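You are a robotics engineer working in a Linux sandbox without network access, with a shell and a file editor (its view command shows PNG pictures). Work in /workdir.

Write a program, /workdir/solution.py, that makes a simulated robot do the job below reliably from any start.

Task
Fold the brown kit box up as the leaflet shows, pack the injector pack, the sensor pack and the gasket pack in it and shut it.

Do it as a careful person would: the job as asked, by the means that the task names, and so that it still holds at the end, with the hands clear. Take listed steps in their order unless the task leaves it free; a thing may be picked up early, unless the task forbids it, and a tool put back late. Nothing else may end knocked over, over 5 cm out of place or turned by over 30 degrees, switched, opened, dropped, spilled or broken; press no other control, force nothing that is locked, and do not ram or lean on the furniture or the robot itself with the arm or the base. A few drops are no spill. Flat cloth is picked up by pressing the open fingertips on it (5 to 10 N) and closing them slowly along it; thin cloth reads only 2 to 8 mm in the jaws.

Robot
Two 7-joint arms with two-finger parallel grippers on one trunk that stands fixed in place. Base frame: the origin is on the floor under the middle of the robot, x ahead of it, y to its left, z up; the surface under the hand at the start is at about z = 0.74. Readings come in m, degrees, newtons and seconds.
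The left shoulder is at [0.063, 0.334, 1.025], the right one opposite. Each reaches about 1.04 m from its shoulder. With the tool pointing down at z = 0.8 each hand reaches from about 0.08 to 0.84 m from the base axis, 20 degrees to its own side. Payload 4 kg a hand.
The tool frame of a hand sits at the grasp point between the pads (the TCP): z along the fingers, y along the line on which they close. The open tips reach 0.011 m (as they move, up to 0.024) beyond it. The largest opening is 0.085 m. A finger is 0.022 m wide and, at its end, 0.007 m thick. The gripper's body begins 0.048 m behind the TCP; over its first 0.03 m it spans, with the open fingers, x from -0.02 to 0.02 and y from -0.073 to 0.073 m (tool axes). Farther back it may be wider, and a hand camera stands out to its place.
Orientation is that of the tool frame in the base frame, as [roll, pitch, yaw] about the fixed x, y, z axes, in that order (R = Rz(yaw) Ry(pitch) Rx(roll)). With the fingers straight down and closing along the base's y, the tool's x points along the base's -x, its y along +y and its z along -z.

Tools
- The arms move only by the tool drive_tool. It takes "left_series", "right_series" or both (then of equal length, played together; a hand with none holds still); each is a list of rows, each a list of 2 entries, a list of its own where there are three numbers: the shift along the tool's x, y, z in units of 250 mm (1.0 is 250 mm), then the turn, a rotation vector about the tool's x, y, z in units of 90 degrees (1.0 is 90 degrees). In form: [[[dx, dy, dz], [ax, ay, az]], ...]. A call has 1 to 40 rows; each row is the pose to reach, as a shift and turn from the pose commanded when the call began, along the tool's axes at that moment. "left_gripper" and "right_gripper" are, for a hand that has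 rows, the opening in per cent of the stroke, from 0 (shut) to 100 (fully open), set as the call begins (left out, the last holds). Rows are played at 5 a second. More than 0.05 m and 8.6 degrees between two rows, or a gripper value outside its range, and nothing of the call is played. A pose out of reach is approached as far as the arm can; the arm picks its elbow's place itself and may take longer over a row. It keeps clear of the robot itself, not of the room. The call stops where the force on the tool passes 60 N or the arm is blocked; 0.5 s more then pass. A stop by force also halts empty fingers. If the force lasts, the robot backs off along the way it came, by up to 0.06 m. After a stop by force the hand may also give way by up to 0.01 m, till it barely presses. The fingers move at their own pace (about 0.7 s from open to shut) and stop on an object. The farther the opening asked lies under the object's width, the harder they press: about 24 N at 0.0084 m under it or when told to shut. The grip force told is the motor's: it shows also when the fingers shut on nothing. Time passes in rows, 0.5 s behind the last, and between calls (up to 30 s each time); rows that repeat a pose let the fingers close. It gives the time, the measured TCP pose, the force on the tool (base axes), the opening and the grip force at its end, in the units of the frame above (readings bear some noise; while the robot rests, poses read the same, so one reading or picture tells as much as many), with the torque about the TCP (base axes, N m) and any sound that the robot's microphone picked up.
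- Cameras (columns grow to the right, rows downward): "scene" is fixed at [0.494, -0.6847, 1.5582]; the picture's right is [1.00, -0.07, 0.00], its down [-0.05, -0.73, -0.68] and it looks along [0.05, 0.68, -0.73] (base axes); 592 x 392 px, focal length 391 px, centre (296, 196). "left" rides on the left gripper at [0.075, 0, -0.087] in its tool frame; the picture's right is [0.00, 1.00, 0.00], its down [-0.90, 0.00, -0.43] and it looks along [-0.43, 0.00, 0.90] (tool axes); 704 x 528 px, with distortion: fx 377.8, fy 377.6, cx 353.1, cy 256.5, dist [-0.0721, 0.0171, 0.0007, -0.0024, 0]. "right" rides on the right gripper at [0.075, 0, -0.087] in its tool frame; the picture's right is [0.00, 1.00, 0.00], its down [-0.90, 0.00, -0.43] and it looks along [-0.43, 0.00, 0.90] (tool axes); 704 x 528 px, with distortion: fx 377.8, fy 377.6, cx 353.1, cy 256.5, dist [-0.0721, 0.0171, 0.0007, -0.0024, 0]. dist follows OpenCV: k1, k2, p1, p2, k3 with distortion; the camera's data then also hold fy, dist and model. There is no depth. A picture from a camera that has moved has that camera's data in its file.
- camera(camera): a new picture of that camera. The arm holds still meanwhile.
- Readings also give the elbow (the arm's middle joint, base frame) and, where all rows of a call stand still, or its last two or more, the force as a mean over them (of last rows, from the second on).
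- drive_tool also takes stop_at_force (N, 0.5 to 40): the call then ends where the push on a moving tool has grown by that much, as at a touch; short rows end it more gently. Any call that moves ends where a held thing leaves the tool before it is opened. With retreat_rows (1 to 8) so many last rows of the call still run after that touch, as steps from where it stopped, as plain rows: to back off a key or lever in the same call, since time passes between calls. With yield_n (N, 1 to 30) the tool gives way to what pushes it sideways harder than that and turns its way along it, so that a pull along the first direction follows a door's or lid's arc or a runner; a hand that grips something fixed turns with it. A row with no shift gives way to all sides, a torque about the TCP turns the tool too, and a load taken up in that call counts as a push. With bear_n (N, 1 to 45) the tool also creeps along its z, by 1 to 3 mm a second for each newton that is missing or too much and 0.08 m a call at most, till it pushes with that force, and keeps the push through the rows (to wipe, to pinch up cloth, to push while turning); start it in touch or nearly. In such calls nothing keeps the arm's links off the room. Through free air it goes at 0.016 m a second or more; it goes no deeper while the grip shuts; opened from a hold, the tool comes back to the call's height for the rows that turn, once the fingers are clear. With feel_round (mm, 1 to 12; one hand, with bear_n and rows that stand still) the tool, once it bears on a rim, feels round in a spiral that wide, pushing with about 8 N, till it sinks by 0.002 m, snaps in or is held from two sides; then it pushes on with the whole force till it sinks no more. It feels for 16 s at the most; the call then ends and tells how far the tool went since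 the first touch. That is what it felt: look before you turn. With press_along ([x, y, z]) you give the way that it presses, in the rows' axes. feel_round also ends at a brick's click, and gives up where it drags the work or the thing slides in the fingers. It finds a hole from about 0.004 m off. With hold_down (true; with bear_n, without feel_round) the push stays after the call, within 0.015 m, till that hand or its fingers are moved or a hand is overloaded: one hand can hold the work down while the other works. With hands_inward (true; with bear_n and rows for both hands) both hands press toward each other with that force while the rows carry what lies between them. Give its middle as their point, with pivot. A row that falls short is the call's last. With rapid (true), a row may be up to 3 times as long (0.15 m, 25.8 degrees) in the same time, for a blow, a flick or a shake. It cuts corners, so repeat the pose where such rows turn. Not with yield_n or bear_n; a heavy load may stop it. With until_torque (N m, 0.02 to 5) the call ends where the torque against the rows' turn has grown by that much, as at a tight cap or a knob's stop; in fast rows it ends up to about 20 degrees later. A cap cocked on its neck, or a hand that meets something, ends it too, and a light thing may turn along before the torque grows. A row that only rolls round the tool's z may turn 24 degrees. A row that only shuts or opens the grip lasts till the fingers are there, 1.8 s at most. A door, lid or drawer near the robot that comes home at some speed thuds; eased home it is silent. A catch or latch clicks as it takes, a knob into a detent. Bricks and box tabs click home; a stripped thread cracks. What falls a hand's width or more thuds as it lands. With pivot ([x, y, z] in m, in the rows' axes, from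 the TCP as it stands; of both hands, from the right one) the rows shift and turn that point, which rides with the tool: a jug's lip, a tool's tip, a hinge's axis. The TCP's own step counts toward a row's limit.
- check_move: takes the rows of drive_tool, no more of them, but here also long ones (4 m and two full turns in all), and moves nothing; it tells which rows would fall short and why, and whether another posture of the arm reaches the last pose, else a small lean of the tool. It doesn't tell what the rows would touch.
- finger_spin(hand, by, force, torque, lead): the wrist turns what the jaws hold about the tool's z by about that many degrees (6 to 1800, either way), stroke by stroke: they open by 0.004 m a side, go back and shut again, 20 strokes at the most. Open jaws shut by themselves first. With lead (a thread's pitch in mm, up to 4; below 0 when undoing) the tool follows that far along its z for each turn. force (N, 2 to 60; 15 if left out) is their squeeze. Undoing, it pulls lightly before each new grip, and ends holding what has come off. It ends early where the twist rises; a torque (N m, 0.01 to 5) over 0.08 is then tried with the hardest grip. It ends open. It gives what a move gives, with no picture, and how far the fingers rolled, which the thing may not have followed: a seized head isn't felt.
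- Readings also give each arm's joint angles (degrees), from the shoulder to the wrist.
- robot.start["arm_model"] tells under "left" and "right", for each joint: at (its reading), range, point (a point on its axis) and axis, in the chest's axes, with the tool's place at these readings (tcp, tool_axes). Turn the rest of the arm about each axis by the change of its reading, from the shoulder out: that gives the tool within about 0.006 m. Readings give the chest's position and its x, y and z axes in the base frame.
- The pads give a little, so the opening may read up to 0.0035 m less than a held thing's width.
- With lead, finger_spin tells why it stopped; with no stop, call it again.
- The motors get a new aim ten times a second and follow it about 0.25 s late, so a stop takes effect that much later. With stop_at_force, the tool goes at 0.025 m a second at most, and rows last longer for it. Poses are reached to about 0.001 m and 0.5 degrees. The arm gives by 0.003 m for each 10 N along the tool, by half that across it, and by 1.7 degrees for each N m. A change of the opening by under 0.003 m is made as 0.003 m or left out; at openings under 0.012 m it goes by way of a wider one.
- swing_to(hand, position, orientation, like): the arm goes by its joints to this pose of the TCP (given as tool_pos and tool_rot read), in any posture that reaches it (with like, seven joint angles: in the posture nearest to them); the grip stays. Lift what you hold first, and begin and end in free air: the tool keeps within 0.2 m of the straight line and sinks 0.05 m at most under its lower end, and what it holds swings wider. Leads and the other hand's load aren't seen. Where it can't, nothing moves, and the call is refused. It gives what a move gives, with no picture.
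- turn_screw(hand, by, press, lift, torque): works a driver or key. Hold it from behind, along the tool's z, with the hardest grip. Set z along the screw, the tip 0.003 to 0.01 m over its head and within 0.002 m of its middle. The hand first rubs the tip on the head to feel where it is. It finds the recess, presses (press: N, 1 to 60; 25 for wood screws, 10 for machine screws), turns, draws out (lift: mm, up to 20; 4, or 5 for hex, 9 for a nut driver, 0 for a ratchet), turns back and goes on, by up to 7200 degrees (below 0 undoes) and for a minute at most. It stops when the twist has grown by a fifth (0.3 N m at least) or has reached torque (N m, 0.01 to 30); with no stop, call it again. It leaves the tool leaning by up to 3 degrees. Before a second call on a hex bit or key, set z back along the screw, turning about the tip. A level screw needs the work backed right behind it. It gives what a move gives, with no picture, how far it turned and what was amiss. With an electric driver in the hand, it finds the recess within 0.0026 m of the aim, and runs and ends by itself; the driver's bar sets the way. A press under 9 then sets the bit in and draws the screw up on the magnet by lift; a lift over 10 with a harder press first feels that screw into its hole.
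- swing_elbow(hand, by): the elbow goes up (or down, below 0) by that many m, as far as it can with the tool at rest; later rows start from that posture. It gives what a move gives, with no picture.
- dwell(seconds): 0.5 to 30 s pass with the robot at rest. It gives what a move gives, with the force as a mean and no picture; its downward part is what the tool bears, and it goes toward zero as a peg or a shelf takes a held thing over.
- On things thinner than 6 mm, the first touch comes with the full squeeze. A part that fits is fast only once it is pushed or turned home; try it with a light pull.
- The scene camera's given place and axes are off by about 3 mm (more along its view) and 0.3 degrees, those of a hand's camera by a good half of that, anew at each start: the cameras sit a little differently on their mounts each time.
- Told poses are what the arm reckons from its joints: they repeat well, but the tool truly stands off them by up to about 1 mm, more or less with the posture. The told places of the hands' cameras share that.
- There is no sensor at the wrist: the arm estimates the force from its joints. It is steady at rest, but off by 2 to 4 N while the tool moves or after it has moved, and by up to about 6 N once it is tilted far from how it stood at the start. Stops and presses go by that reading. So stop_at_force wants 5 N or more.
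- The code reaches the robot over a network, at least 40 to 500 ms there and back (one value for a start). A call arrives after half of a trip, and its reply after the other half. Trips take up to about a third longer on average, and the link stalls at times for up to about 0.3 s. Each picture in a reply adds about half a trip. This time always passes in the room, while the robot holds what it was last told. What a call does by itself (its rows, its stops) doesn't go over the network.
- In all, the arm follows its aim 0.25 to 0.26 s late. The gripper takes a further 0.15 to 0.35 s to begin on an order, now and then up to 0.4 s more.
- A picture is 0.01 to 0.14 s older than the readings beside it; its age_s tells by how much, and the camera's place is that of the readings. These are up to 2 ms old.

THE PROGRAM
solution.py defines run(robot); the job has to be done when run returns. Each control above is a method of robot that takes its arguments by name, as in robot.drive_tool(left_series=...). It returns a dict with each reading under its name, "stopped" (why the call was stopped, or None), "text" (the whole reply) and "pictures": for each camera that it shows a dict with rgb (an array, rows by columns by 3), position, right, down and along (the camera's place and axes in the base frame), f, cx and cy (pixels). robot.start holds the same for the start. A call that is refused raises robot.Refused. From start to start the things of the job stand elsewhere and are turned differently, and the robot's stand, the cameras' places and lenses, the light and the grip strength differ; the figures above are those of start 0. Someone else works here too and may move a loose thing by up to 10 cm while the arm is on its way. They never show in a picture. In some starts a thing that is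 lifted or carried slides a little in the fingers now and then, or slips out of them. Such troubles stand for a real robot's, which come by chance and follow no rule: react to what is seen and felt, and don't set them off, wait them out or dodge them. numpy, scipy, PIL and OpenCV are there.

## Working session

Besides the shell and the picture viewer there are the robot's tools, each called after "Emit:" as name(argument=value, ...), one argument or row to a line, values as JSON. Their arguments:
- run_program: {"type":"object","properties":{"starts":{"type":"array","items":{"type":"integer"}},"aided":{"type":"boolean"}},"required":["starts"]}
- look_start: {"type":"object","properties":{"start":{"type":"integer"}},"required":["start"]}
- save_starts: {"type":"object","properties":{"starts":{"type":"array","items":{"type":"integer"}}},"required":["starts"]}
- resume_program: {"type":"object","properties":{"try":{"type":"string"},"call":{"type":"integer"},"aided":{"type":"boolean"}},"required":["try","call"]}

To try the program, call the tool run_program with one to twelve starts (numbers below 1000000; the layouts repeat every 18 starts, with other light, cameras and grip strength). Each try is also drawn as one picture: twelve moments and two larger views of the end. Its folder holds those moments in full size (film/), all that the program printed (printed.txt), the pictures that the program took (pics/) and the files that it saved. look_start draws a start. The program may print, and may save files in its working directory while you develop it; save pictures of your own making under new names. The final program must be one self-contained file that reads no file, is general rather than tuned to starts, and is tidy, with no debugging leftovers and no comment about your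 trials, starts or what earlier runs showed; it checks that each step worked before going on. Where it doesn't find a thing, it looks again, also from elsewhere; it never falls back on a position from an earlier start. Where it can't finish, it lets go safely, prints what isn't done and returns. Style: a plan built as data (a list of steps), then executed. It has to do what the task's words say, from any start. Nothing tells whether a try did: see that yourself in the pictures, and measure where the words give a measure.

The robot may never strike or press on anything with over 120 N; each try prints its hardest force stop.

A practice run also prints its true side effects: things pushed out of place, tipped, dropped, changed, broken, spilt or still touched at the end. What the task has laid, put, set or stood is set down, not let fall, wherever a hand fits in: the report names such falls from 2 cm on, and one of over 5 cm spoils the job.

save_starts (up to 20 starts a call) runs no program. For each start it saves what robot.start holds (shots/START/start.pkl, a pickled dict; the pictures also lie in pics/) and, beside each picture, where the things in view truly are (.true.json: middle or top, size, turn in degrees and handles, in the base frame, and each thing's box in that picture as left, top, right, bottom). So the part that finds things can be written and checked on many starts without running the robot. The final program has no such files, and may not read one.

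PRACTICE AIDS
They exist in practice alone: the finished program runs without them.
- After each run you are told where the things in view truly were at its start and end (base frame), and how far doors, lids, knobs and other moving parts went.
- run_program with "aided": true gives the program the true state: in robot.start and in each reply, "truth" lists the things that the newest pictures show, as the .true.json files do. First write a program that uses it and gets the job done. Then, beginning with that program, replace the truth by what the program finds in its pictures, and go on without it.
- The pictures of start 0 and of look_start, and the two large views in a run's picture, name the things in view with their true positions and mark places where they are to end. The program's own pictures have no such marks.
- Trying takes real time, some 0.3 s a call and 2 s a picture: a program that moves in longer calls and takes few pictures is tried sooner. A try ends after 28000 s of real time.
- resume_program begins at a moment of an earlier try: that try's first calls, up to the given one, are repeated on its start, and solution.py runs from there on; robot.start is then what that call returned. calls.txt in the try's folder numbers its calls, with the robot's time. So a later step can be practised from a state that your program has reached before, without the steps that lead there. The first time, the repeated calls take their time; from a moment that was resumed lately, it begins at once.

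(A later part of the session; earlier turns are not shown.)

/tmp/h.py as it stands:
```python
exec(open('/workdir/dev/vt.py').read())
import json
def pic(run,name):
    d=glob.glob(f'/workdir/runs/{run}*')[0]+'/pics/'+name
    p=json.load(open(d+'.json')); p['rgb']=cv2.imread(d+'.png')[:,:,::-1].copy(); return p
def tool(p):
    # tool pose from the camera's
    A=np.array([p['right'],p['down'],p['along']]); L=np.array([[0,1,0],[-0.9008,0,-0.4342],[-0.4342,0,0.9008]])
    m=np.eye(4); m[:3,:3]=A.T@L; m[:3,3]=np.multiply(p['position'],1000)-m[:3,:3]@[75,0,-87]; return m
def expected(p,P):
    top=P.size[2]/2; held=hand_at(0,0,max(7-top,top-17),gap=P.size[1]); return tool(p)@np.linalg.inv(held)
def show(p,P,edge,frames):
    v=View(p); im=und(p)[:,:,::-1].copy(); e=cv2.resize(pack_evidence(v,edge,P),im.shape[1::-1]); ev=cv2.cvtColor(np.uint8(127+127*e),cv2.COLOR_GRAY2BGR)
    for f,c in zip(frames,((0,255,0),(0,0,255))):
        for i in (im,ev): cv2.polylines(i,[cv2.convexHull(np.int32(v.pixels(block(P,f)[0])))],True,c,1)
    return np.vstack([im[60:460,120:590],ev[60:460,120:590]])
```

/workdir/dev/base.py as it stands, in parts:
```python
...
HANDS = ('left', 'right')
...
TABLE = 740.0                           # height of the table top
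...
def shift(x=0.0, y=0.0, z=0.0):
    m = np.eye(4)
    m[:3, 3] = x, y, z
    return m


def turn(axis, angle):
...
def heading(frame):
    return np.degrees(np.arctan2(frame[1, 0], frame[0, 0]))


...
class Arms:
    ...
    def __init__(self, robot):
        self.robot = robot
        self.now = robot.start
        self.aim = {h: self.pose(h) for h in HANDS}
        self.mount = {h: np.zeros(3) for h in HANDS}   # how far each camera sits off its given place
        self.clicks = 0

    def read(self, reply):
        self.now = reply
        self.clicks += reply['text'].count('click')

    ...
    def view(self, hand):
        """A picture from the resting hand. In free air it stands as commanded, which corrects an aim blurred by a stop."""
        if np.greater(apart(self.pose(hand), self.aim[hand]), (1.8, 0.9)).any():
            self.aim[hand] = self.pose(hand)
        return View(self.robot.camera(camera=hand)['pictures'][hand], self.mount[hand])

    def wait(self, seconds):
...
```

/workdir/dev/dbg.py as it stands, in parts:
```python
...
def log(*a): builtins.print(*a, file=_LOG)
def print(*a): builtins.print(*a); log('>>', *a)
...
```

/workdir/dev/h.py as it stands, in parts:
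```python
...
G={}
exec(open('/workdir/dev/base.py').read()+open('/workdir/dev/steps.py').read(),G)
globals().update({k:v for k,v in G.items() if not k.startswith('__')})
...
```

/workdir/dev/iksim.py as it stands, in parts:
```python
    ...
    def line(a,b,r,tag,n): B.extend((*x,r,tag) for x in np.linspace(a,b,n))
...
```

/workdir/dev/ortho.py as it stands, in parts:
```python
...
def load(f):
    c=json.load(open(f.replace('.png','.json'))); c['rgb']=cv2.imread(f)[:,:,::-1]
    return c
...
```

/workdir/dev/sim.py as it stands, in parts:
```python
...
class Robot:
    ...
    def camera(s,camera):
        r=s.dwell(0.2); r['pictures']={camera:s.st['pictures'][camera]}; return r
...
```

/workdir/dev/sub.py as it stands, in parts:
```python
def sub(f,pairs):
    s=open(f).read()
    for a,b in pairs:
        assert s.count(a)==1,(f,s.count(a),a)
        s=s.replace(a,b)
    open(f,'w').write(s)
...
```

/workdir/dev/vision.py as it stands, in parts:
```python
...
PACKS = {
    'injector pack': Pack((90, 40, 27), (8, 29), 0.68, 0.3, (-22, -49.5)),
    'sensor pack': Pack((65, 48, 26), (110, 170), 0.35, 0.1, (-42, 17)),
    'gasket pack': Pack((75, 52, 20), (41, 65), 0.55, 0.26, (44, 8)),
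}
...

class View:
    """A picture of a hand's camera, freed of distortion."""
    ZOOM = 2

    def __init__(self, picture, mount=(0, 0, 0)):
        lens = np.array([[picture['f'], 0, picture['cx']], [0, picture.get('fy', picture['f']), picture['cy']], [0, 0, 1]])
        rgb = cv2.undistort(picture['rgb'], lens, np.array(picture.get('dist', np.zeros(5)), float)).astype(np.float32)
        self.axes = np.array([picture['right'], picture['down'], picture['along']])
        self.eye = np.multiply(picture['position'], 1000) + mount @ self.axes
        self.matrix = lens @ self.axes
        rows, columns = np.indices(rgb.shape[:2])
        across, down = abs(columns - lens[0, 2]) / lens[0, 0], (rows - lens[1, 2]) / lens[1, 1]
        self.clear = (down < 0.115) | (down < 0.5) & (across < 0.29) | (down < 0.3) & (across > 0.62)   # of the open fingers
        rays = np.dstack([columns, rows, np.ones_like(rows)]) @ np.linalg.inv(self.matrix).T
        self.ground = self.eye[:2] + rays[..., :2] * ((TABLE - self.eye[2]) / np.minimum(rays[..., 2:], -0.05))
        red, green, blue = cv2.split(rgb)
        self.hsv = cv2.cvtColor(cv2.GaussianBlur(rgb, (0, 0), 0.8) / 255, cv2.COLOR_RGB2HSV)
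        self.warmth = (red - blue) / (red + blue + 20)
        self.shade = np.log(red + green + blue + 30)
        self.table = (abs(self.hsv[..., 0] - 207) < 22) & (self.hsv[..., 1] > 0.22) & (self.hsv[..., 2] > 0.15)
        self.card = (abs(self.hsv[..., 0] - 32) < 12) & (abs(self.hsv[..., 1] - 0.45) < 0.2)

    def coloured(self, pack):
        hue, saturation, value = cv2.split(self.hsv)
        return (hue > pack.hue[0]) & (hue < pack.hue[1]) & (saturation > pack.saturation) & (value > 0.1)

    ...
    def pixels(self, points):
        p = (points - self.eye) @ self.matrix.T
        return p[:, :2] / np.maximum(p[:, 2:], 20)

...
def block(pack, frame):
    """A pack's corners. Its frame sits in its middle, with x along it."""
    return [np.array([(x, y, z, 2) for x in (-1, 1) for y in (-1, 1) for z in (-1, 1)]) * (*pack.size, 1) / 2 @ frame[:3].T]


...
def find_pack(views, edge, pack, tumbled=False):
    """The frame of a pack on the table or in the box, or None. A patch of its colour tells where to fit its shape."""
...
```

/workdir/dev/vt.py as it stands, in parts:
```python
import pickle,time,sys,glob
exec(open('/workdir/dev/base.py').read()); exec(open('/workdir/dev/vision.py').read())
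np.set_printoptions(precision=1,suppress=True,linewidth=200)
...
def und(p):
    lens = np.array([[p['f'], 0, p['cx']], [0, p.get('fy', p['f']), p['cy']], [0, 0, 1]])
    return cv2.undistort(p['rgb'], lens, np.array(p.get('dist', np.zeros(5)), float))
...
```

```bash
cd /workdir; cat > /tmp/t4.py <<'E'
import pickle,numpy as np
np.set_printoptions(precision=3,suppress=True)
rows=pickle.load(open('/tmp/rows.pkl','rb'))
G=np.array([r[2] for r in rows]);T=np.array([r[3] for r in rows]);C=np.array([r[4] for r in rows])
print('nan',np.isnan(T[:,0]).sum(),np.isnan(C[:,0]).sum())
ok=~np.isnan(C[:,0]); G,T,C=G[ok],T[ok],C[ok]
def lr(a): return np.log(a[:,[0,2]]/a[:,[1]])
M=(lr(T)+lr(C))/2
for n,Y in (('mean',M),('table',lr(T)),('card',lr(C))):
  for k in (0,1):
    a,b=np.polyfit(lr(G)[:,k],Y[:,k],1); print(n,k,'slope',round(a,2),'icpt',round(b,3),'sd',Y[:,k].std().round(3),'res',(Y[:,k]-a*lr(G)[:,k]).std().round(3))
E
python3 /tmp/t4.py; cat dev/mk.py; cat dev/harness.py 2>/dev/null | head -80
```

```text
nan 0 0
mean 0 slope 0.5 icpt -0.095 sd 0.04 res 0.024
mean 1 slope 0.5 icpt -0.041 sd 0.036 res 0.017
table 0 slope 0.62 icpt -0.391 sd 0.061 res 0.045
table 1 slope 0.47 icpt 0.207 sd 0.035 res 0.018
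card 0 slope 0.37 icpt 0.201 sd 0.036 res 0.026
card 1 slope 0.53 icpt -0.289 sd 0.041 res 0.023
"""mk.py [last=TITLE] [resume=RUN:TITLE]  builds solution.py with the logging harness; mk.py final builds it without."""
import sys,re,glob
src=''.join(open(f'/workdir/dev/{n}.py').read() for n in ('base','vision','steps','plan'))
a=dict(x.split('=',1) for x in sys.argv[1:] if '=' in x)
if 'final' in sys.argv:
    src=re.sub(r'\n *def (mark|note)\(self(, tag)?\):\n *pass\n','',src)
    src=re.sub(r'^ *self\.(mark\(.*\)|note\(\))\n','',src,flags=re.M)
else:
    src+=open('/workdir/dev/dbg.py').read()
    if 'last' in a: src+=f'LAST = {a["last"]!r}\n'
    if 'resume' in a:
        run,title=a['resume'].split(':'); d=glob.glob(f'/workdir/runs/{run}*')[0]
        L=open(d+'/log.txt').read().split('\n'); i=[k for k,l in enumerate(L) if l.startswith('== '+title)][0]
        full=re.match(r'== (.*) #(\d+)',L[i]); call=int(full.group(2))
        C={int(l.split()[0]):l.split()[-1] for l in open(d+'/calls.txt') if l.strip()}
        while C[call]=='camera': call-=1
        src+=f'RESUME = ({full.group(1)!r}, {L[i+1].split("STATE ")[1]}, {call})\n'
        print('resume',d.split('/')[-1],'call',call)
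compile(src,'solution.py','exec')
open('/workdir/solution.py','w').write(src)
print(len(src.split('\n')),'lines')
```

```bash
cd /workdir; cat > dev/packset.py <<'E'
"""Collects close and far pictures of packs with their true frames into /tmp/packset.pkl (jpeg-free, pngs as bytes)."""
exec(open('/tmp/h.py').read())
import os
def frame_of(t):
    P=PACKS[t['name']]
    if t.get('tilt',0)>3: return None
    c=np.multiply(t['centre'],1000)
    if c[2]>TABLE+P.size[2]/2+6: return None
    return shift(*c)@turn('z',t['yaw'])
def grey(p): return p['rgb'][-58:,np.r_[20:130,-124:-14]].mean((0,1))
out=[]
def add(src,p,truth,edge,g):
    v=None; ts={}
    for t in truth:
        if t['name'] in PACKS and 'centre' in t:
            f=frame_of(t)
            if f is None: continue
            v=v or View(p); q=v.pixels(block(PACKS[t['name']],f)[0])
            h,w=v.clear.shape
            if (q>4).all() and (q<[w-5,h-5]).all() and v.clear[np.int32(q[:,1]),np.int32(q[:,0])].all(): ts[t['name']]=f
    if ts:
        d={k:p[k] for k in ('position','right','down','along','f','fy','cx','cy','dist')}
        d['png']=cv2.imencode('.png',p['rgb'][:,:,::-1])[1]
        out.append(dict(src=src,pic=d,packs=ts,edge=edge,grey=g))
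for f in sorted(glob.glob('runs/*/shots.pkl')):
    run=f.split('/')[1]
    if int(run[:3])<36 or 50<=int(run[:3])<=61: continue
    try: S=load(run)
    except Exception as e: print(run,e); continue
    if len(S)<40: continue
    g={}; last={}
    for i,s in enumerate(S):
        if 'hand' not in s or not s.get('truth'): continue
        g.setdefault(s['hand'],grey(s))
        edge=s.get('edge') or S[-1].get('edge')
        if edge and (i<4 or i>len(S)-24 or i%5==0): add((run,i),s,s['truth'],edge,g[s['hand']])
    print(run,len(S),len(out),flush=True)
for s in sorted(map(int,os.listdir('shots'))):
    st=pickle.load(open(f'shots/{s}/start.pkl','rb'))
    for h in HANDS:
        p=st['pictures'][h]; add((s,h),p,json.load(open(f'shots/{s}/pics/000_{h}.true.json'))['things'],300,grey(p))
g=grey(pic('064_start118',sorted(os.path.basename(f)[:-4] for f in glob.glob('runs/064_start118/pics/*_right.png'))[0])); print(g)
for n in ('456_right','458_right','452_right'):
    add(('118',n),pic('064_start118',n),[dict(name='gasket pack',centre=[.678,-.412,.75],yaw=-141)],354,g)
print(len(out),sum(len(o['packs']) for o in out))
pickle.dump(out,open('/tmp/packset.pkl','wb'))
E
time python3 dev/packset.py; ls -la /tmp/packset.pkl; df -h /tmp /workdir
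```

```text
036_start15 71 25
036_start5 66 49
038_start22 66 69
038_start25 49 86
038_start30 40 89
040_start20 70 108
040_start21 65 133
040_start25 64 157
040_start30 67 179
041_start21 60 205
042_start21 51 222
042_start22 59 228
047_start40 66 249
047_start41 71 271
047_start43 66 295
047_start44 73 322
049_start36 73 346
049_start37 66 369
049_start38 69 386
049_start42 66 401
049_start45 64 425
049_start46 176 456
049_start47 69 480
049_start49 69 505
[24.9 20.5 18.1]
608 899
-rw-r--r-- 1 agent agent 293691466 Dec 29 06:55 /tmp/packset.pkl
Filesystem      Size  Used Avail Use% Mounted on
/dev/vda        252G  5.0G   77G   7% /
/dev/vda        252G  5.0G   77G   7% /
real	1m1.408s
user	0m47.891s
sys	0m6.112s
```

```bash
cd /workdir; cat > /tmp/t5.py <<'E'
exec(open('/tmp/h.py').read())
import matplotlib; matplotlib.use('Agg'); import matplotlib.pyplot as plt
D=pickle.load(open('/tmp/packset.pkl','rb'))
I=[];O=[];K={n:[] for n in PACKS};CD=[]
rng=np.random.default_rng(0)
for d in D:
    p=dict(d['pic']); g=(d['grey'].mean()/d['grey'])**0.5
    p['rgb']=np.clip(cv2.imdecode(p['png'],1)[:,:,::-1]*g,0,255).astype(np.float32)
    v=View(p); lum=np.exp(v.shade)-30
    ref=np.median(lum[v.table&v.clear]) if (v.table&v.clear).sum()>300 else np.nan
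    def pick(m,n=150):
        idx=np.flatnonzero(m)
        if len(idx)==0: return np.zeros((0,5))
        idx=rng.choice(idx,n); hs=v.hsv.reshape(-1,3)[idx]
        return np.c_[cv2.GaussianBlur(v.warmth,(0,0),.8).ravel()[idx],cv2.GaussianBlur(lum,(0,0),.8).ravel()[idx]/ref,hs]
    for n,f in d['packs'].items():
        m=np.zeros(v.clear.shape,np.uint8); cv2.fillConvexPoly(m,cv2.convexHull(np.int32(v.pixels(block(PACKS[n],f)[0]))),1)
        if m.sum()<2500 or f[2,3]>TABLE+PACKS[n].size[2]/2+1.5: continue
        inner=cv2.erode(m,np.ones((13,13),np.uint8))>0
        ring=(cv2.dilate(m,np.ones((61,61),np.uint8))>cv2.dilate(m,np.ones((15,15),np.uint8)))&v.clear&(v.ground[...,0]>d['edge']+10)
        col=np.any([v.coloured(P) for P in PACKS.values()],0)
        I.append(pick(inner&~cv2.dilate(np.uint8(v.coloured(PACKS[n])),np.ones((3,3),np.uint8)).astype(bool))); O.append(pick(ring&~col&~v.card,600 if d['src'][0]!='118' else 20000)); K[n].append(pick(inner&(v.hsv[...,1]>0.3)))
I,O=np.vstack(I),np.vstack(O)
fig,ax=plt.subplots(2,3,figsize=(17,10))
from matplotlib.colors import LogNorm
for a,X,t in ((ax[0,0],I,'label'),(ax[0,1],O,'table')):
    X=X[~np.isnan(X).any(1)]; a.hist2d(X[:,0],X[:,1],bins=100,range=((-.5,.4),(0,3.5)),norm=LogNorm()); a.set_title(t); a.grid()
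for a,n in zip(ax[1],PACKS):
    X=np.vstack(K[n]); a.hist2d(X[:,2],X[:,3],bins=100,range=((0,200 if n.startswith('sen') else 80),(0.3,1)),norm=LogNorm()); a.set_title(n); a.grid()
ax[0,2].hist2d(O[:,2],O[:,3],bins=100,range=((0,360),(0,1)),norm=LogNorm()); ax[0,2].grid()
plt.tight_layout(); plt.savefig('/tmp/a.png',dpi=80)
E
time python3 /tmp/t5.py
```

```text
Traceback (most recent call last):
  File "/tmp/t5.py", line 2, in <module>
    import matplotlib; matplotlib.use('Agg'); import matplotlib.pyplot as plt
    ^^^^^^^^^^^^^^^^^
ModuleNotFoundError: No module named 'matplotlib'

real	0m0.811s
user	0m0.578s
sys	0m0.058s
```

View /tmp/a.png

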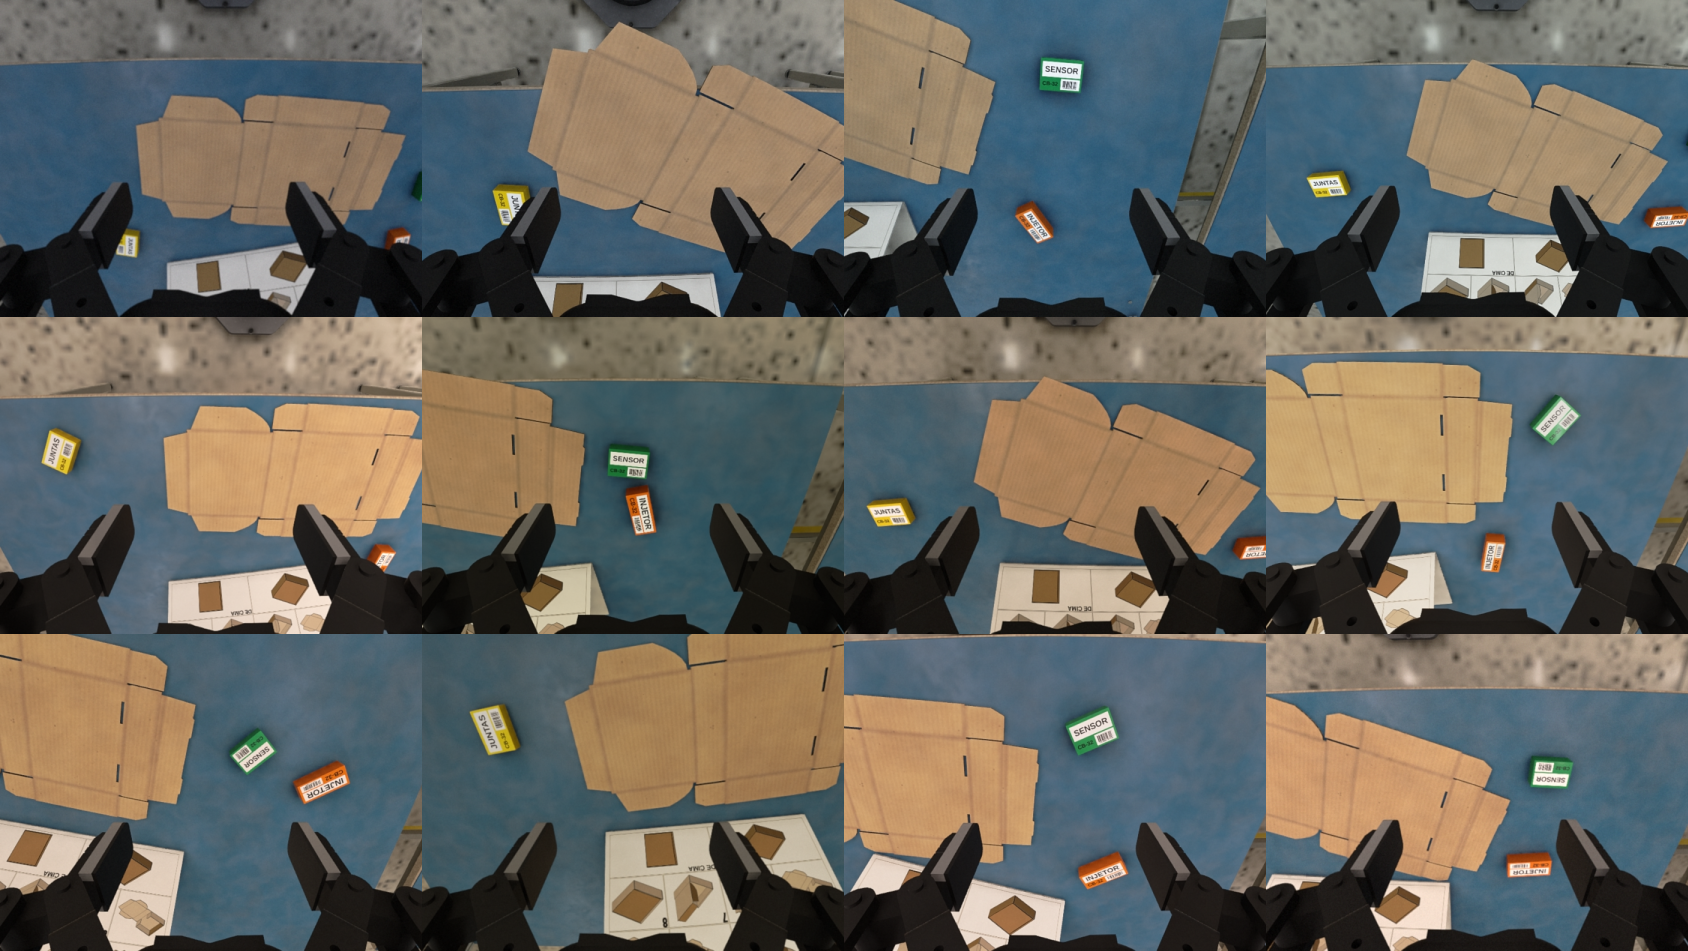

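```bash
cd /workdir; python3 - <<'E'
s=open('/tmp/t5.py').read()
s=s.replace("import matplotlib; matplotlib.use('Agg'); import matplotlib.pyplot as plt\n","")
s=s[:s.index('fig,ax=')]+'''
def H(x,y,rx,ry,t,gx,gy):
    ok=~np.isnan(x+y); h=np.histogram2d(y[ok],x[ok],100,(ry,rx))[0]
    im=cv2.resize(cv2.applyColorMap(np.uint8(255*np.log1p(h)/np.log1p(h.max())),cv2.COLORMAP_INFERNO),(420,420),interpolation=0)[::-1].copy()
    for a in gx:
        u=int((a-rx[0])/(rx[1]-rx[0])*420); cv2.line(im,(u,0),(u,420),(90,90,90)); cv2.putText(im,f'{a:g}',(u+2,412),0,.4,(255,255,255))
    for a in gy:
        u=420-int((a-ry[0])/(ry[1]-ry[0])*420); cv2.line(im,(0,u),(420,u),(90,90,90)); cv2.putText(im,f'{a:g}',(2,u-2),0,.4,(255,255,255))
    cv2.putText(im,t,(150,18),0,.6,(0,255,0)); return im
top=[H(X[:,0],X[:,1],(-.5,.4),(0,3.5),t,(-.4,-.2,-.1,0,.2),(.5,1,1.5,2,3)) for X,t in ((I,'label'),(O,'table'))]+[H(O[:,2],O[:,3],(0,360),(0,1),'table hs',(185,229,270),(.1,.22,.5))]
bot=[]
for n,P in PACKS.items():
    X=np.vstack(K[n]); bot.append(H(X[:,2],X[:,3],(80,200) if n.startswith('sen') else (0,80),(.3,1),n,P.hue,(P.saturation,)))
cv2.imwrite('/tmp/a.png',np.vstack([np.hstack(top),np.hstack(bot)]))
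'''
open('/tmp/t5.py','w').write(s)
E
time python3 /tmp/t5.py
```

```text
real	0m35.958s
user	0m29.409s
sys	0m4.621s
```

View /tmp/a.png

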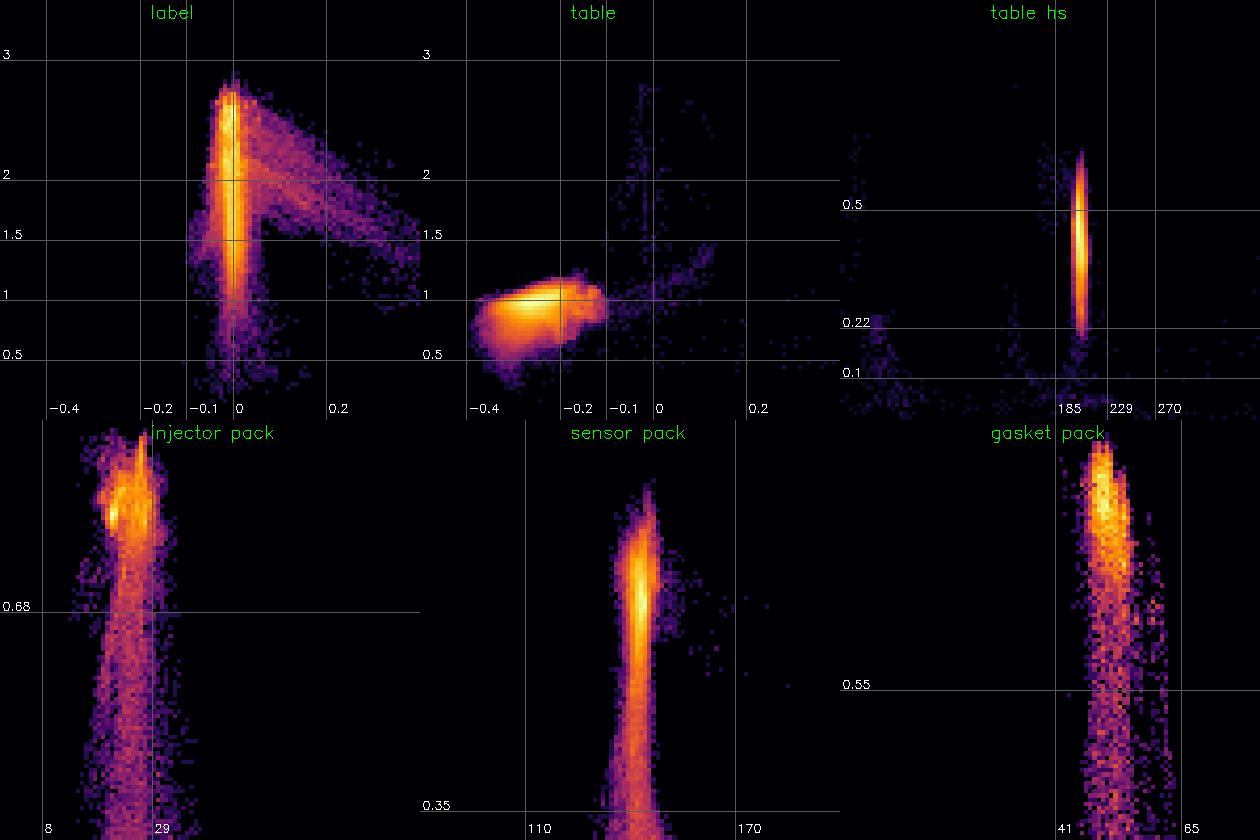

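```bash
cd /workdir; cat dev/sub.py; cp -r dev keep/dev_064; python3 - <<'E'
exec(open('/workdir/dev/sub.py').read())
import inspect
E
sed -n 1,200p dev/dbg.py
```

```text
def sub(f,pairs):
    s=open(f).read()
    for a,b in pairs:
        assert s.count(a)==1,(f,s.count(a),a)
        s=s.replace(a,b)
    open(f,'w').write(s)
def cut(f,start,end,new):
    s=open(f).read(); i=s.index(start); j=s.index(end,i) if end else len(s)
    open(f,'w').write(s[:i]+new+s[j:])


# ======== development only ========
import pickle, time as _time, traceback, builtins
np.set_printoptions(precision=1, suppress=True, linewidth=220)
_LOG = open('log.txt', 'w', buffering=1)
_JL = open('joints.txt', 'w', buffering=1)
_S = dict(T={}, vis={}, shots=[], calls=0, job=None)
def log(*a): builtins.print(*a, file=_LOG)
def print(*a): builtins.print(*a); log('>>', *a)
def _nm(t): return t['name'].replace('brown kit box', '').strip().replace('left', 'far').replace('right', 'near').replace('lid wing', 'wing').replace('lid flap', 'flap')
def _short(k): return {'far wing': 'FWG', 'near wing': 'NWG'}.get(k) or ''.join(w[0] for w in k.split()).upper()
def _take(r):
    _S['vis'] = {_nm(t): t for t in r.get('truth', [])}; _S['T'].update(_S['vis'])
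def _true_box():
    t = _S['T'].get('')
    if not t: return None
    c = np.array(t['centre']) * 1000
    tilt = t['tilt'] if t['tilt'] > 12 else 0
    return flat(c[0], c[1], t['yaw'] % 360 - 180) @ shift(y=86.5 * (1 - cos(tilt)) + 1.3 * sin(tilt))
class _Robot:
    def __init__(s, r): s.r = r; s.start = r.start; s.Refused = r.Refused; _take(r.start)
    def __getattr__(s, name):
        def call(**kw):
            _S['calls'] += 1
            try: r = getattr(s.r, name)(**kw)
            except s.r.Refused as e:
                log(f'  !! refused {name}: {e}'); raise
            _take(r)
            if name == 'camera':
                p = r['pictures'][kw['camera']]
                j = _S['job']
                _S['shots'].append(dict(p, rgb=None, call=_S['calls'], truth=r.get('truth'), hand=kw['camera'], state=dict(j.state), edge=j.edge, locked=set(j.locked)))
                _S['shots'][-1]['rgb'] = cv2.imencode('.png', p['rgb'][:, :, ::-1])[1]
                with open('shots.pkl', 'ab') as f: pickle.dump(_S['shots'][-1], f)
                _S['shots'][-1]['rgb'] = None
            else:
                builtins.print(_S['calls'], name[:5], *[np.round(r[h + '_joint angles']).astype(int) for h in HANDS], file=_JL)
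                for l in r['text'].split('\n'):
                    if l.strip() and not any(k in l for k in ('mean force', 'time:', '_tool_', '_wrist_', '_moment', '_finger_', '_joint a', '_elbow', 'chest', 'stops so far', 'joints allow')): log(f'  ! #{_S["calls"]}', l[:260])
            return r
        return call
def _mark(s, tag):
    n = s.arms.now; b = _true_box(); B = s.box[:3, :3].T if 'x' in s.state else np.eye(3)
    where = f'box {(np.linalg.inv(s.box) @ b)[:2, 3]} {heading(b) - heading(s.box):.1f} tilt {_S["T"][""]["tilt"]}' if b is not None and 'x' in s.state else ''
    log(f'  {tag:6s} #{_S["calls"]} t={n["time"]:.0f}', ' '.join(f'{_short(k)}={t["now"]:.0f}' for k, t in sorted(_S['vis'].items()) if abs(t.get('now', 0)) > 1), where,
        *[f'{h[0]}{np.round(B @ n[h + "_wrist_force"]).astype(int)}g{s.arms.gap(h):.1f}' for h in HANDS])
Job.mark = _mark
def _wrap(name, after):
    old = getattr(Job, name)
    def new(s, *a, **k):
        r = old(s, *a, **k); after(s, r, *a, **k); return r
    setattr(Job, name, new)
_view = Arms.view
def _v(s, hand):
    d = apart(s.pose(hand), s.aim[hand])
    if d[0] > 1.5 or d[1] > 0.8: log(f'  off    #{_S["calls"]} {hand} {(s.pose(hand) - s.aim[hand])[:3, 3]} {d[1]:.1f}')
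    return _view(s, hand)
Arms.view = _v
_find_box = find_box
def find_box(views, edge, state, scanned=(), refined=()):
    t0 = _time.process_time(); r = _find_box(views, edge, state, scanned, refined); T = _S['T']; b = _true_box()
    V = {}
    for sh in _S['shots'][-len(views):]: V.update({_nm(t): t for t in sh['truth'] or []})
    if r is None: log(f'  fit    #{_S["calls"]} NONE', 'true', None if b is None else (b[:2, 3], heading(b)))
    else: log(f'  fit    #{_S["calls"]} t={_S["job"].arms.now["time"]:.0f} {r["fit"]:.2f} at ({r["x"] - edge:.0f},{r["y"]:.0f},{r["yaw"]:.1f})' + ' ONLID' * int(r['on lid']), '' if b is None else f'err ({r["x"] - b[0, 3]:.1f},{r["y"] - b[1, 3]:.1f},{r["yaw"] - heading(b):.1f})',
        ' '.join(f'{_short(k)}={r[k]:.0f}' + (f'/{V[k]["now"]:.0f}' if k in V else '') for k in HINGES if abs(r[k]) > 3 or abs(V.get(k, {}).get('now', 0)) > 3), f'[{_time.process_time() - t0:.1f}s]')
    return r
def _packs(s, r, names=PACKS):
    out = []
    for n in r:
        f = s.packs[n]; t = _S['T'].get(n)
        e = np.r_[f[:2, 3] - np.array(t["centre"][:2]) * 1000, (heading(f) - t["yaw"] + 90) % 180 - 90] if t else np.zeros(3)
        if abs(e).max() > 3 or len(names) == 1: out.append(f'{n[:3]} {f[:2, 3]} e{e}')
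    if out: log('  packs ', ' | '.join(out))
_wrap('note_packs', _packs)
def _fr(f): return f'{f[:3, 3]} yaw {heading(f):.0f} pitch {np.degrees(np.arcsin(-f[2, 0])):.0f} roll {np.degrees(np.arcsin(f[2, 1])):.0f}'
def _pk(name):
    old = globals()[name]
    def new(*a):
        pack, given = a[-2:]; r = old(*a); t = _S['T'].get([n for n, p in PACKS.items() if p is pack][0], {})
        log(f'  {name[5:]} #{_S["calls"]}', _fr(r), '| given', _fr(given), '| true', np.multiply(t.get('centre', 0), 1000), t.get('yaw'), t.get('tilt'))
        return r
    globals()[name] = new
_pk('find_held'); _pk('find_tumbled')
_carry_out = Job.carry_out
def _co(s, step):
    builtins.print('==', step.title, file=_JL); log(f'== {step.title} #{_S["calls"]} t={s.arms.now["time"]:.0f} edge={s.edge}'); _S['job'] = s
    pickle.dump(dict(state=s.state, locked=s.locked, edge=s.edge, packs=s.packs), open(f'at_{_S["calls"]}_{PLAN.index(step)}.pkl', 'wb')) if 0 else None
    log('   STATE', repr(dict(mount={h: [round(float(v), 1) for v in m] for h, m in s.arms.mount.items()}, state={k: round(float(v), 1) for k, v in s.state.items()}, locked=sorted(s.locked), edge=s.edge and float(s.edge), packs={k: [round(float(v), 1) for v in (*f[:2, 3], heading(f))] for k, f in s.packs.items()})))
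    _carry_out(s, step)
Job.carry_out = _co
_run = run
RESUME = None
def run(robot):
    global PLAN
    if RESUME:
        first, saved, call = RESUME
        _S['calls'] = call
        init = Job.__init__
        def again(s, r):
            init(s, r); s.arms.mount = {h: np.array(m) for h, m in saved.get('mount', s.arms.mount).items()}; s.state = {'on lid': 0, **saved['state']}; s.locked = set(saved['locked']); s.edge = saved['edge']; s.packs = {k: lying(PACKS[k], *v) for k, v in saved['packs'].items()}
        Job.__init__ = again
        PLAN = PLAN[[s.title for s in PLAN].index(first):]
    if LAST: PLAN = PLAN[:[s.title for s in PLAN].index(LAST) + 1]
    try: _run(_Robot(robot))
    except Exception:
        log(traceback.format_exc()); raise
LAST = None
```

```bash
cd /workdir; cat > /tmp/t6.py <<'E'
exec(open('/tmp/h.py').read())
import os
np.set_printoptions(precision=3)
F=[];fs=[]
for s in sorted(map(int,os.listdir('shots'))):
    st=pickle.load(open(f'shots/{s}/start.pkl','rb'))
    for h in HANDS:
        p=st['pictures'][h]; c=p['rgb'][-58:,np.r_[20:130,-124:-14]]; F.append((c.max(2)>65).mean()); fs.append((p['f'],p['cx'],p['cy'],*p['rgb'].shape[:2]))
print(np.percentile(F,[50,90,99,100]), np.min(fs,0),np.max(fs,0))
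# first overview pictures of the runs
def lr(a): return np.log(a[...,[0,2]]/a[...,[1]])
R=[]
for d in sorted(glob.glob('runs/04[79]*')+glob.glob('runs/06[24]*')):
    run=d.split('/')[1]
    for h in HANDS:
        n=[os.path.basename(f)[:-4] for f in sorted(glob.glob(f'{d}/pics/*_{h}.png'))]; n=[x for x in n if not x.startswith('000')][0]
        p=pic(run,n); c=p['rgb'][-58:,np.r_[20:130,-124:-14]]; g=c.mean((0,1)); v=View(p); u=und(p).astype(float)
        on=v.clear&(v.ground[...,0]>480)&(v.ground[...,0]<850)&(abs(v.ground[...,1])<600)
        t=np.median(u[on&(v.warmth<0.02)&(v.hsv[...,2]<0.8)],0); cd=np.median(u[on&(v.warmth>0.1)],0)
        R.append([*lr(g),*lr(t),*lr(cd),(c.max(2)>65).mean()])
R=np.array(R); print(len(R),R.mean(0),R.std(0),R[:,6].max())
for k in (0,1):
    m=(R[:,2+k]+R[:,4+k])/2; print(np.polyfit(R[:,k],m,1),m.std(),(m-.5*R[:,k]).std(),(m-.6*R[:,k]).std())
E
python3 /tmp/t6.py
```

```text
[0.043 0.096 0.134 0.174] [377.8 353.1 256.5 528.  704. ] [377.8 353.1 256.5 528.  704. ]
62 [ 0.028 -0.036 -0.363  0.195  0.204 -0.302  0.027] [0.067 0.054 0.05  0.039 0.056 0.036 0.02 ] 0.07586206896551724
[ 0.661 -0.099] 0.04560175779998573 0.015052450885809466 0.011244586866019101
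[ 0.618 -0.031] 0.03535779721254289 0.013279409581606004 0.011687942227589081
```

```bash
cd /workdir; sed -i 's/g=c.mean((0,1)); v=View/g=c[c.mean(2)<50].mean(0); v=View/' /tmp/t6.py; python3 /tmp/t6.py | tail -3
python3 - <<'E'
exec(open('/workdir/dev/sub.py').read())
sub('/workdir/dev/vision.py',[
('''class View:
    """A picture of a hand's camera, freed of distortion."""
    ZOOM = 2

    def __init__(self, picture, mount=(0, 0, 0)):
''','''def white_balance(picture):
    """Gains that take out a camera's colour cast. It shows, overstated, on the dark grey gripper in the lower corners."""
    corners = picture['rgb'][-58:, np.r_[20:130, -124:-14]]
    grey = corners[corners.mean(2) < 50].mean(0)
    return (grey.mean() / grey) ** 0.6


class View:
    """A picture of a hand's camera, freed of distortion and colour cast."""
    ZOOM = 2

    def __init__(self, picture, mount=(0, 0, 0), gains=1):
'''),
('''        rgb = cv2.undistort(picture['rgb'], lens, np.array(picture.get('dist', np.zeros(5)), float)).astype(np.float32)
''','''        rgb = np.float32(cv2.undistort(picture['rgb'], lens, np.array(picture.get('dist', np.zeros(5)), float)) * gains)
'''),
('''(self.hsv[..., 1] > 0.22) & (self.hsv[..., 2] > 0.15)''','''(self.hsv[..., 1] > 0.15) & (abs(self.hsv[..., 2] - 0.45) < 0.3)'''),
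])
sub('/workdir/dev/base.py',[
('''        self.clicks = 0
''','''        self.gains = {}                                # each camera's white balance
        self.clicks = 0
'''),
('''        return View(self.robot.camera(camera=hand)['pictures'][hand], self.mount[hand])
''','''        picture = self.robot.camera(camera=hand)['pictures'][hand]
        if hand not in self.gains:
            self.gains[hand] = white_balance(picture)
        return View(picture, self.mount[hand], self.gains[hand])
'''),
])
E
sed -i 's/^def grey(p):.*/def grey(p): c=p["rgb"][-58:,np.r_[20:130,-124:-14]]; return c[c.mean(2)<50].mean(0)/' dev/packset.py; python3 dev/packset.py | tail -2
cat > dev/packtest.py <<'E'
"""packtest.py old|new COND [stride]: find_pack on the collected pictures."""
import sys,pickle,time
ver,cond=sys.argv[1:3]; stride=int(sys.argv[3]) if len(sys.argv)>3 else 1
src='/workdir/keep/dev_064' if ver=='old' else '/workdir/dev'
exec(open(src+'/base.py').read()); exec(open(src+'/vision.py').read())
cv2.setNumThreads(1)
np.set_printoptions(precision=1,suppress=True)
for a in sys.argv[4:]: exec(a)
D=pickle.load(open('/tmp/packset.pkl','rb'))[::-stride]
cast={'nat':(1,1,1),'warm':(1.13,1,.9),'cool':(.88,1,1.1),'green':(.93,1.04,.93),'pink':(1.06,.95,1.06)}.get(cond,(1,1,1))
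E=[];bad=[]
for d in D:
    p=dict(d['pic']); rgb=cv2.imdecode(p['png'],1)[:,:,::-1]*np.array(cast)
    if cond=='glare': rgb=rgb*.88+30
    if cond=='dark': rgb=rgb*.72
    if cond=='bright': rgb=rgb*1.25
    p['rgb']=np.uint8(np.clip(rgb,0,255)); g=d['grey']*np.array(cast)**(1/.62)
    v=View(p) if ver=='old' else View(p,gains=(g.mean()/g)**0.6)
    for n,f in d['packs'].items():
        r=find_pack([v],d['edge'],PACKS[n]); dist=np.linalg.norm(v.eye-f[:3,3])
        if r is None: e=(np.nan,np.nan)
        else: e=(np.linalg.norm((r-f)[:2,3]),abs((heading(r)-heading(f)+90)%180-90))
        E.append((dist,f[2,3]-PACKS[n].size[2]/2>TABLE+1.5,*e))
        if r is None or e[0]>9 or e[1]>10: bad.append((d['src'],n[:3],int(dist),np.round(e,0).tolist()))
E=np.array(E,float); out=f'{ver} {cond}:'
for t,m in (('close',(E[:,0]<260)&(E[:,1]==0)),('far',(E[:,0]>=260)&(E[:,1]==0)),('inbox',E[:,1]==1)):
    x=E[m]; out+=f' | {t} n={len(x)} miss={np.isnan(x[:,2]).sum()} bad={((x[:,2]>9)|(x[:,3]>10)).sum()} d={np.nanpercentile(x[:,2],[50,95])} a={np.nanpercentile(x[:,3],[50,95])}'
print(out); pickle.dump(bad,open(f'/tmp/bad_{ver}_{cond}.pkl','wb'))
E
(time python3 dev/packtest.py old nat) 2>&1 | head -3 & python3 dev/packtest.py new nat; wait
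```

```text
62 [ 0.026 -0.026 -0.363  0.195  0.204 -0.302  0.027] [0.071 0.056 0.05  0.039 0.056 0.036 0.02 ] 0.07586206896551724
[ 0.627 -0.096] 0.04560175779998573 0.013672659843588496 0.010485683809413516
[ 0.595 -0.038] 0.03535779721254289 0.012920089820131493 0.011772428750889333
[22.8 17.7 15. ]
608 899
old nat: | close n=65 miss=2 bad=0 d=[1.8 3.6] a=[0.3 1. ] | far n=511 miss=8 bad=0 d=[2.1 5.2] a=[0.5 2.5] | inbox n=323 miss=105 bad=0 d=[3. 6.] a=[0.5 3.3]

real	1m1.867s
new nat: | close n=65 miss=0 bad=0 d=[1.6 2.9] a=[0.3 0.7] | far n=511 miss=8 bad=0 d=[2.1 5.2] a=[0.4 1.8] | inbox n=323 miss=104 bad=0 d=[3.  5.8] a=[0.5 3.5]
```

```bash
cd /workdir; for c in warm cool green pink glare dark bright; do python3 dev/packtest.py old $c & python3 dev/packtest.py new $c > /tmp/o.txt; wait; cat /tmp/o.txt; done
```

```text
old warm: | close n=65 miss=21 bad=4 d=[ 1.7 11.9] a=[ 0.3 88.5] | far n=511 miss=105 bad=22 d=[ 2.5 11.1] a=[1.  9.2] | inbox n=323 miss=135 bad=14 d=[ 3.3 18.8] a=[ 0.6 18.8]
new warm: | close n=65 miss=0 bad=0 d=[1.7 3. ] a=[0.3 0.7] | far n=511 miss=8 bad=0 d=[2.1 5.2] a=[0.4 1.8] | inbox n=323 miss=104 bad=1 d=[2.9 5.9] a=[0.5 3.4]
old cool: | close n=65 miss=5 bad=0 d=[1.6 2.7] a=[0.3 0.7] | far n=511 miss=54 bad=1 d=[2.1 5. ] a=[0.3 1.5] | inbox n=323 miss=179 bad=36 d=[  4.4 104.5] a=[ 1.  40.1]
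new cool: | close n=65 miss=0 bad=0 d=[1.5 3. ] a=[0.3 0.6] | far n=511 miss=9 bad=0 d=[2.1 5.2] a=[0.3 1.7] | inbox n=323 miss=104 bad=1 d=[3.  5.9] a=[0.6 3.7]
old green: | close n=65 miss=7 bad=2 d=[1.8 3.9] a=[0.3 1. ] | far n=511 miss=62 bad=4 d=[2.3 5.7] a=[1. 3.] | inbox n=323 miss=201 bad=39 d=[ 5.4 81.9] a=[ 1.4 27. ]
new green: | close n=65 miss=0 bad=0 d=[1.7 2.9] a=[0.3 0.7] | far n=511 miss=8 bad=0 d=[2.1 5.2] a=[0.3 1.5] | inbox n=323 miss=104 bad=0 d=[3. 6.] a=[0.5 3.7]
old pink: | close n=65 miss=2 bad=0 d=[1.6 3.2] a=[0.3 1. ] | far n=511 miss=11 bad=1 d=[2.2 5.1] a=[0.5 2.8] | inbox n=323 miss=156 bad=4 d=[3.  7.1] a=[0.7 4.8]
new pink: | close n=65 miss=0 bad=0 d=[1.6 3. ] a=[0.3 0.7] | far n=511 miss=7 bad=0 d=[2.1 5.1] a=[0.3 1.8] | inbox n=323 miss=104 bad=0 d=[3.  5.9] a=[0.5 3.4]
old glare: | close n=65 miss=5 bad=0 d=[1.4 2.7] a=[0.3 1. ] | far n=511 miss=36 bad=2 d=[2.1 5.3] a=[0.5 3.2] | inbox n=323 miss=130 bad=0 d=[2.9 6.4] a=[0.6 3.7]
new glare: | close n=65 miss=0 bad=0 d=[1.3 3. ] a=[0.3 0.7] | far n=511 miss=35 bad=0 d=[2.  5.2] a=[0.5 2. ] | inbox n=323 miss=136 bad=3 d=[2.9 6.1] a=[0.8 4. ]
old dark: | close n=65 miss=2 bad=0 d=[1.9 3.8] a=[0.3 0.7] | far n=511 miss=11 bad=0 d=[2.1 5.4] a=[0.4 1.5] | inbox n=323 miss=105 bad=0 d=[3.1 5.7] a=[0.6 4. ]
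new dark: | close n=65 miss=0 bad=0 d=[1.8 3.5] a=[0.3 0.7] | far n=511 miss=9 bad=0 d=[2.1 5.3] a=[0.4 1.3] | inbox n=323 miss=106 bad=0 d=[3.1 5.8] a=[0.6 4.3]
old bright: | close n=65 miss=2 bad=0 d=[1.5 3.2] a=[0.3 1. ] | far n=511 miss=9 bad=0 d=[2.2 5.1] a=[0.5 2.3] | inbox n=323 miss=104 bad=1 d=[2.9 6.1] a=[0.7 3.1]
new bright: | close n=65 miss=3 bad=1 d=[1.4 3.3] a=[0.3 0.8] | far n=511 miss=20 bad=0 d=[2.1 5.2] a=[0.4 1.8] | inbox n=323 miss=103 bad=2 d=[3.  6.1] a=[0.5 3.2]
```

```bash
cd /workdir; cat > dev/badshow.py <<'E'
import sys
exec(open('/tmp/h.py').read())
D={d['src']:d for d in pickle.load(open('/tmp/packset.pkl','rb'))}
bad=pickle.load(open(f'/tmp/bad_{sys.argv[1]}.pkl','rb')); sel=sys.argv[2]
if len(sys.argv)>3: bad=[b for b in bad if b[:2] not in [c[:2] for c in pickle.load(open(f'/tmp/bad_{sys.argv[3]}.pkl','rb'))]]
T=[]
for src,n3,dist,e in bad:
    d=D[src]; n=[k for k in d['packs'] if k.startswith(n3)][0]; f=d['packs'][n]; P=PACKS[n]
    inbox=f[2,3]-P.size[2]/2>TABLE+1.5
    if sel!='all' and inbox!=(sel=='in'): continue
    p=dict(d['pic']); p['rgb']=cv2.imdecode(p['png'],1)[:,:,::-1].copy(); v=View(p); im=und(p)[:,:,::-1].copy()
    q=v.pixels(block(P,f)[0]); cv2.polylines(im,[cv2.convexHull(np.int32(q))],True,(255,0,255),1); c=np.int32(q.mean(0))
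    im=cv2.copyMakeBorder(im,80,80,80,80,0)[c[1]:c[1]+160,c[0]:c[0]+160].copy(); cv2.putText(im,f'{str(src[0])[-9:]} {src[1]} {n3}',(1,10),0,.36,(255,255,255)); T.append(im)
print(len(T)); T=T[::max(1,-(-len(T)//54))]
T+=[np.zeros_like(T[0])]*(-len(T)%9)
cv2.imwrite('/tmp/a.png',np.vstack([np.hstack(T[i:i+9]) for i in range(0,len(T),9)]))
E
python3 dev/badshow.py new_nat all
```

```text
112
```

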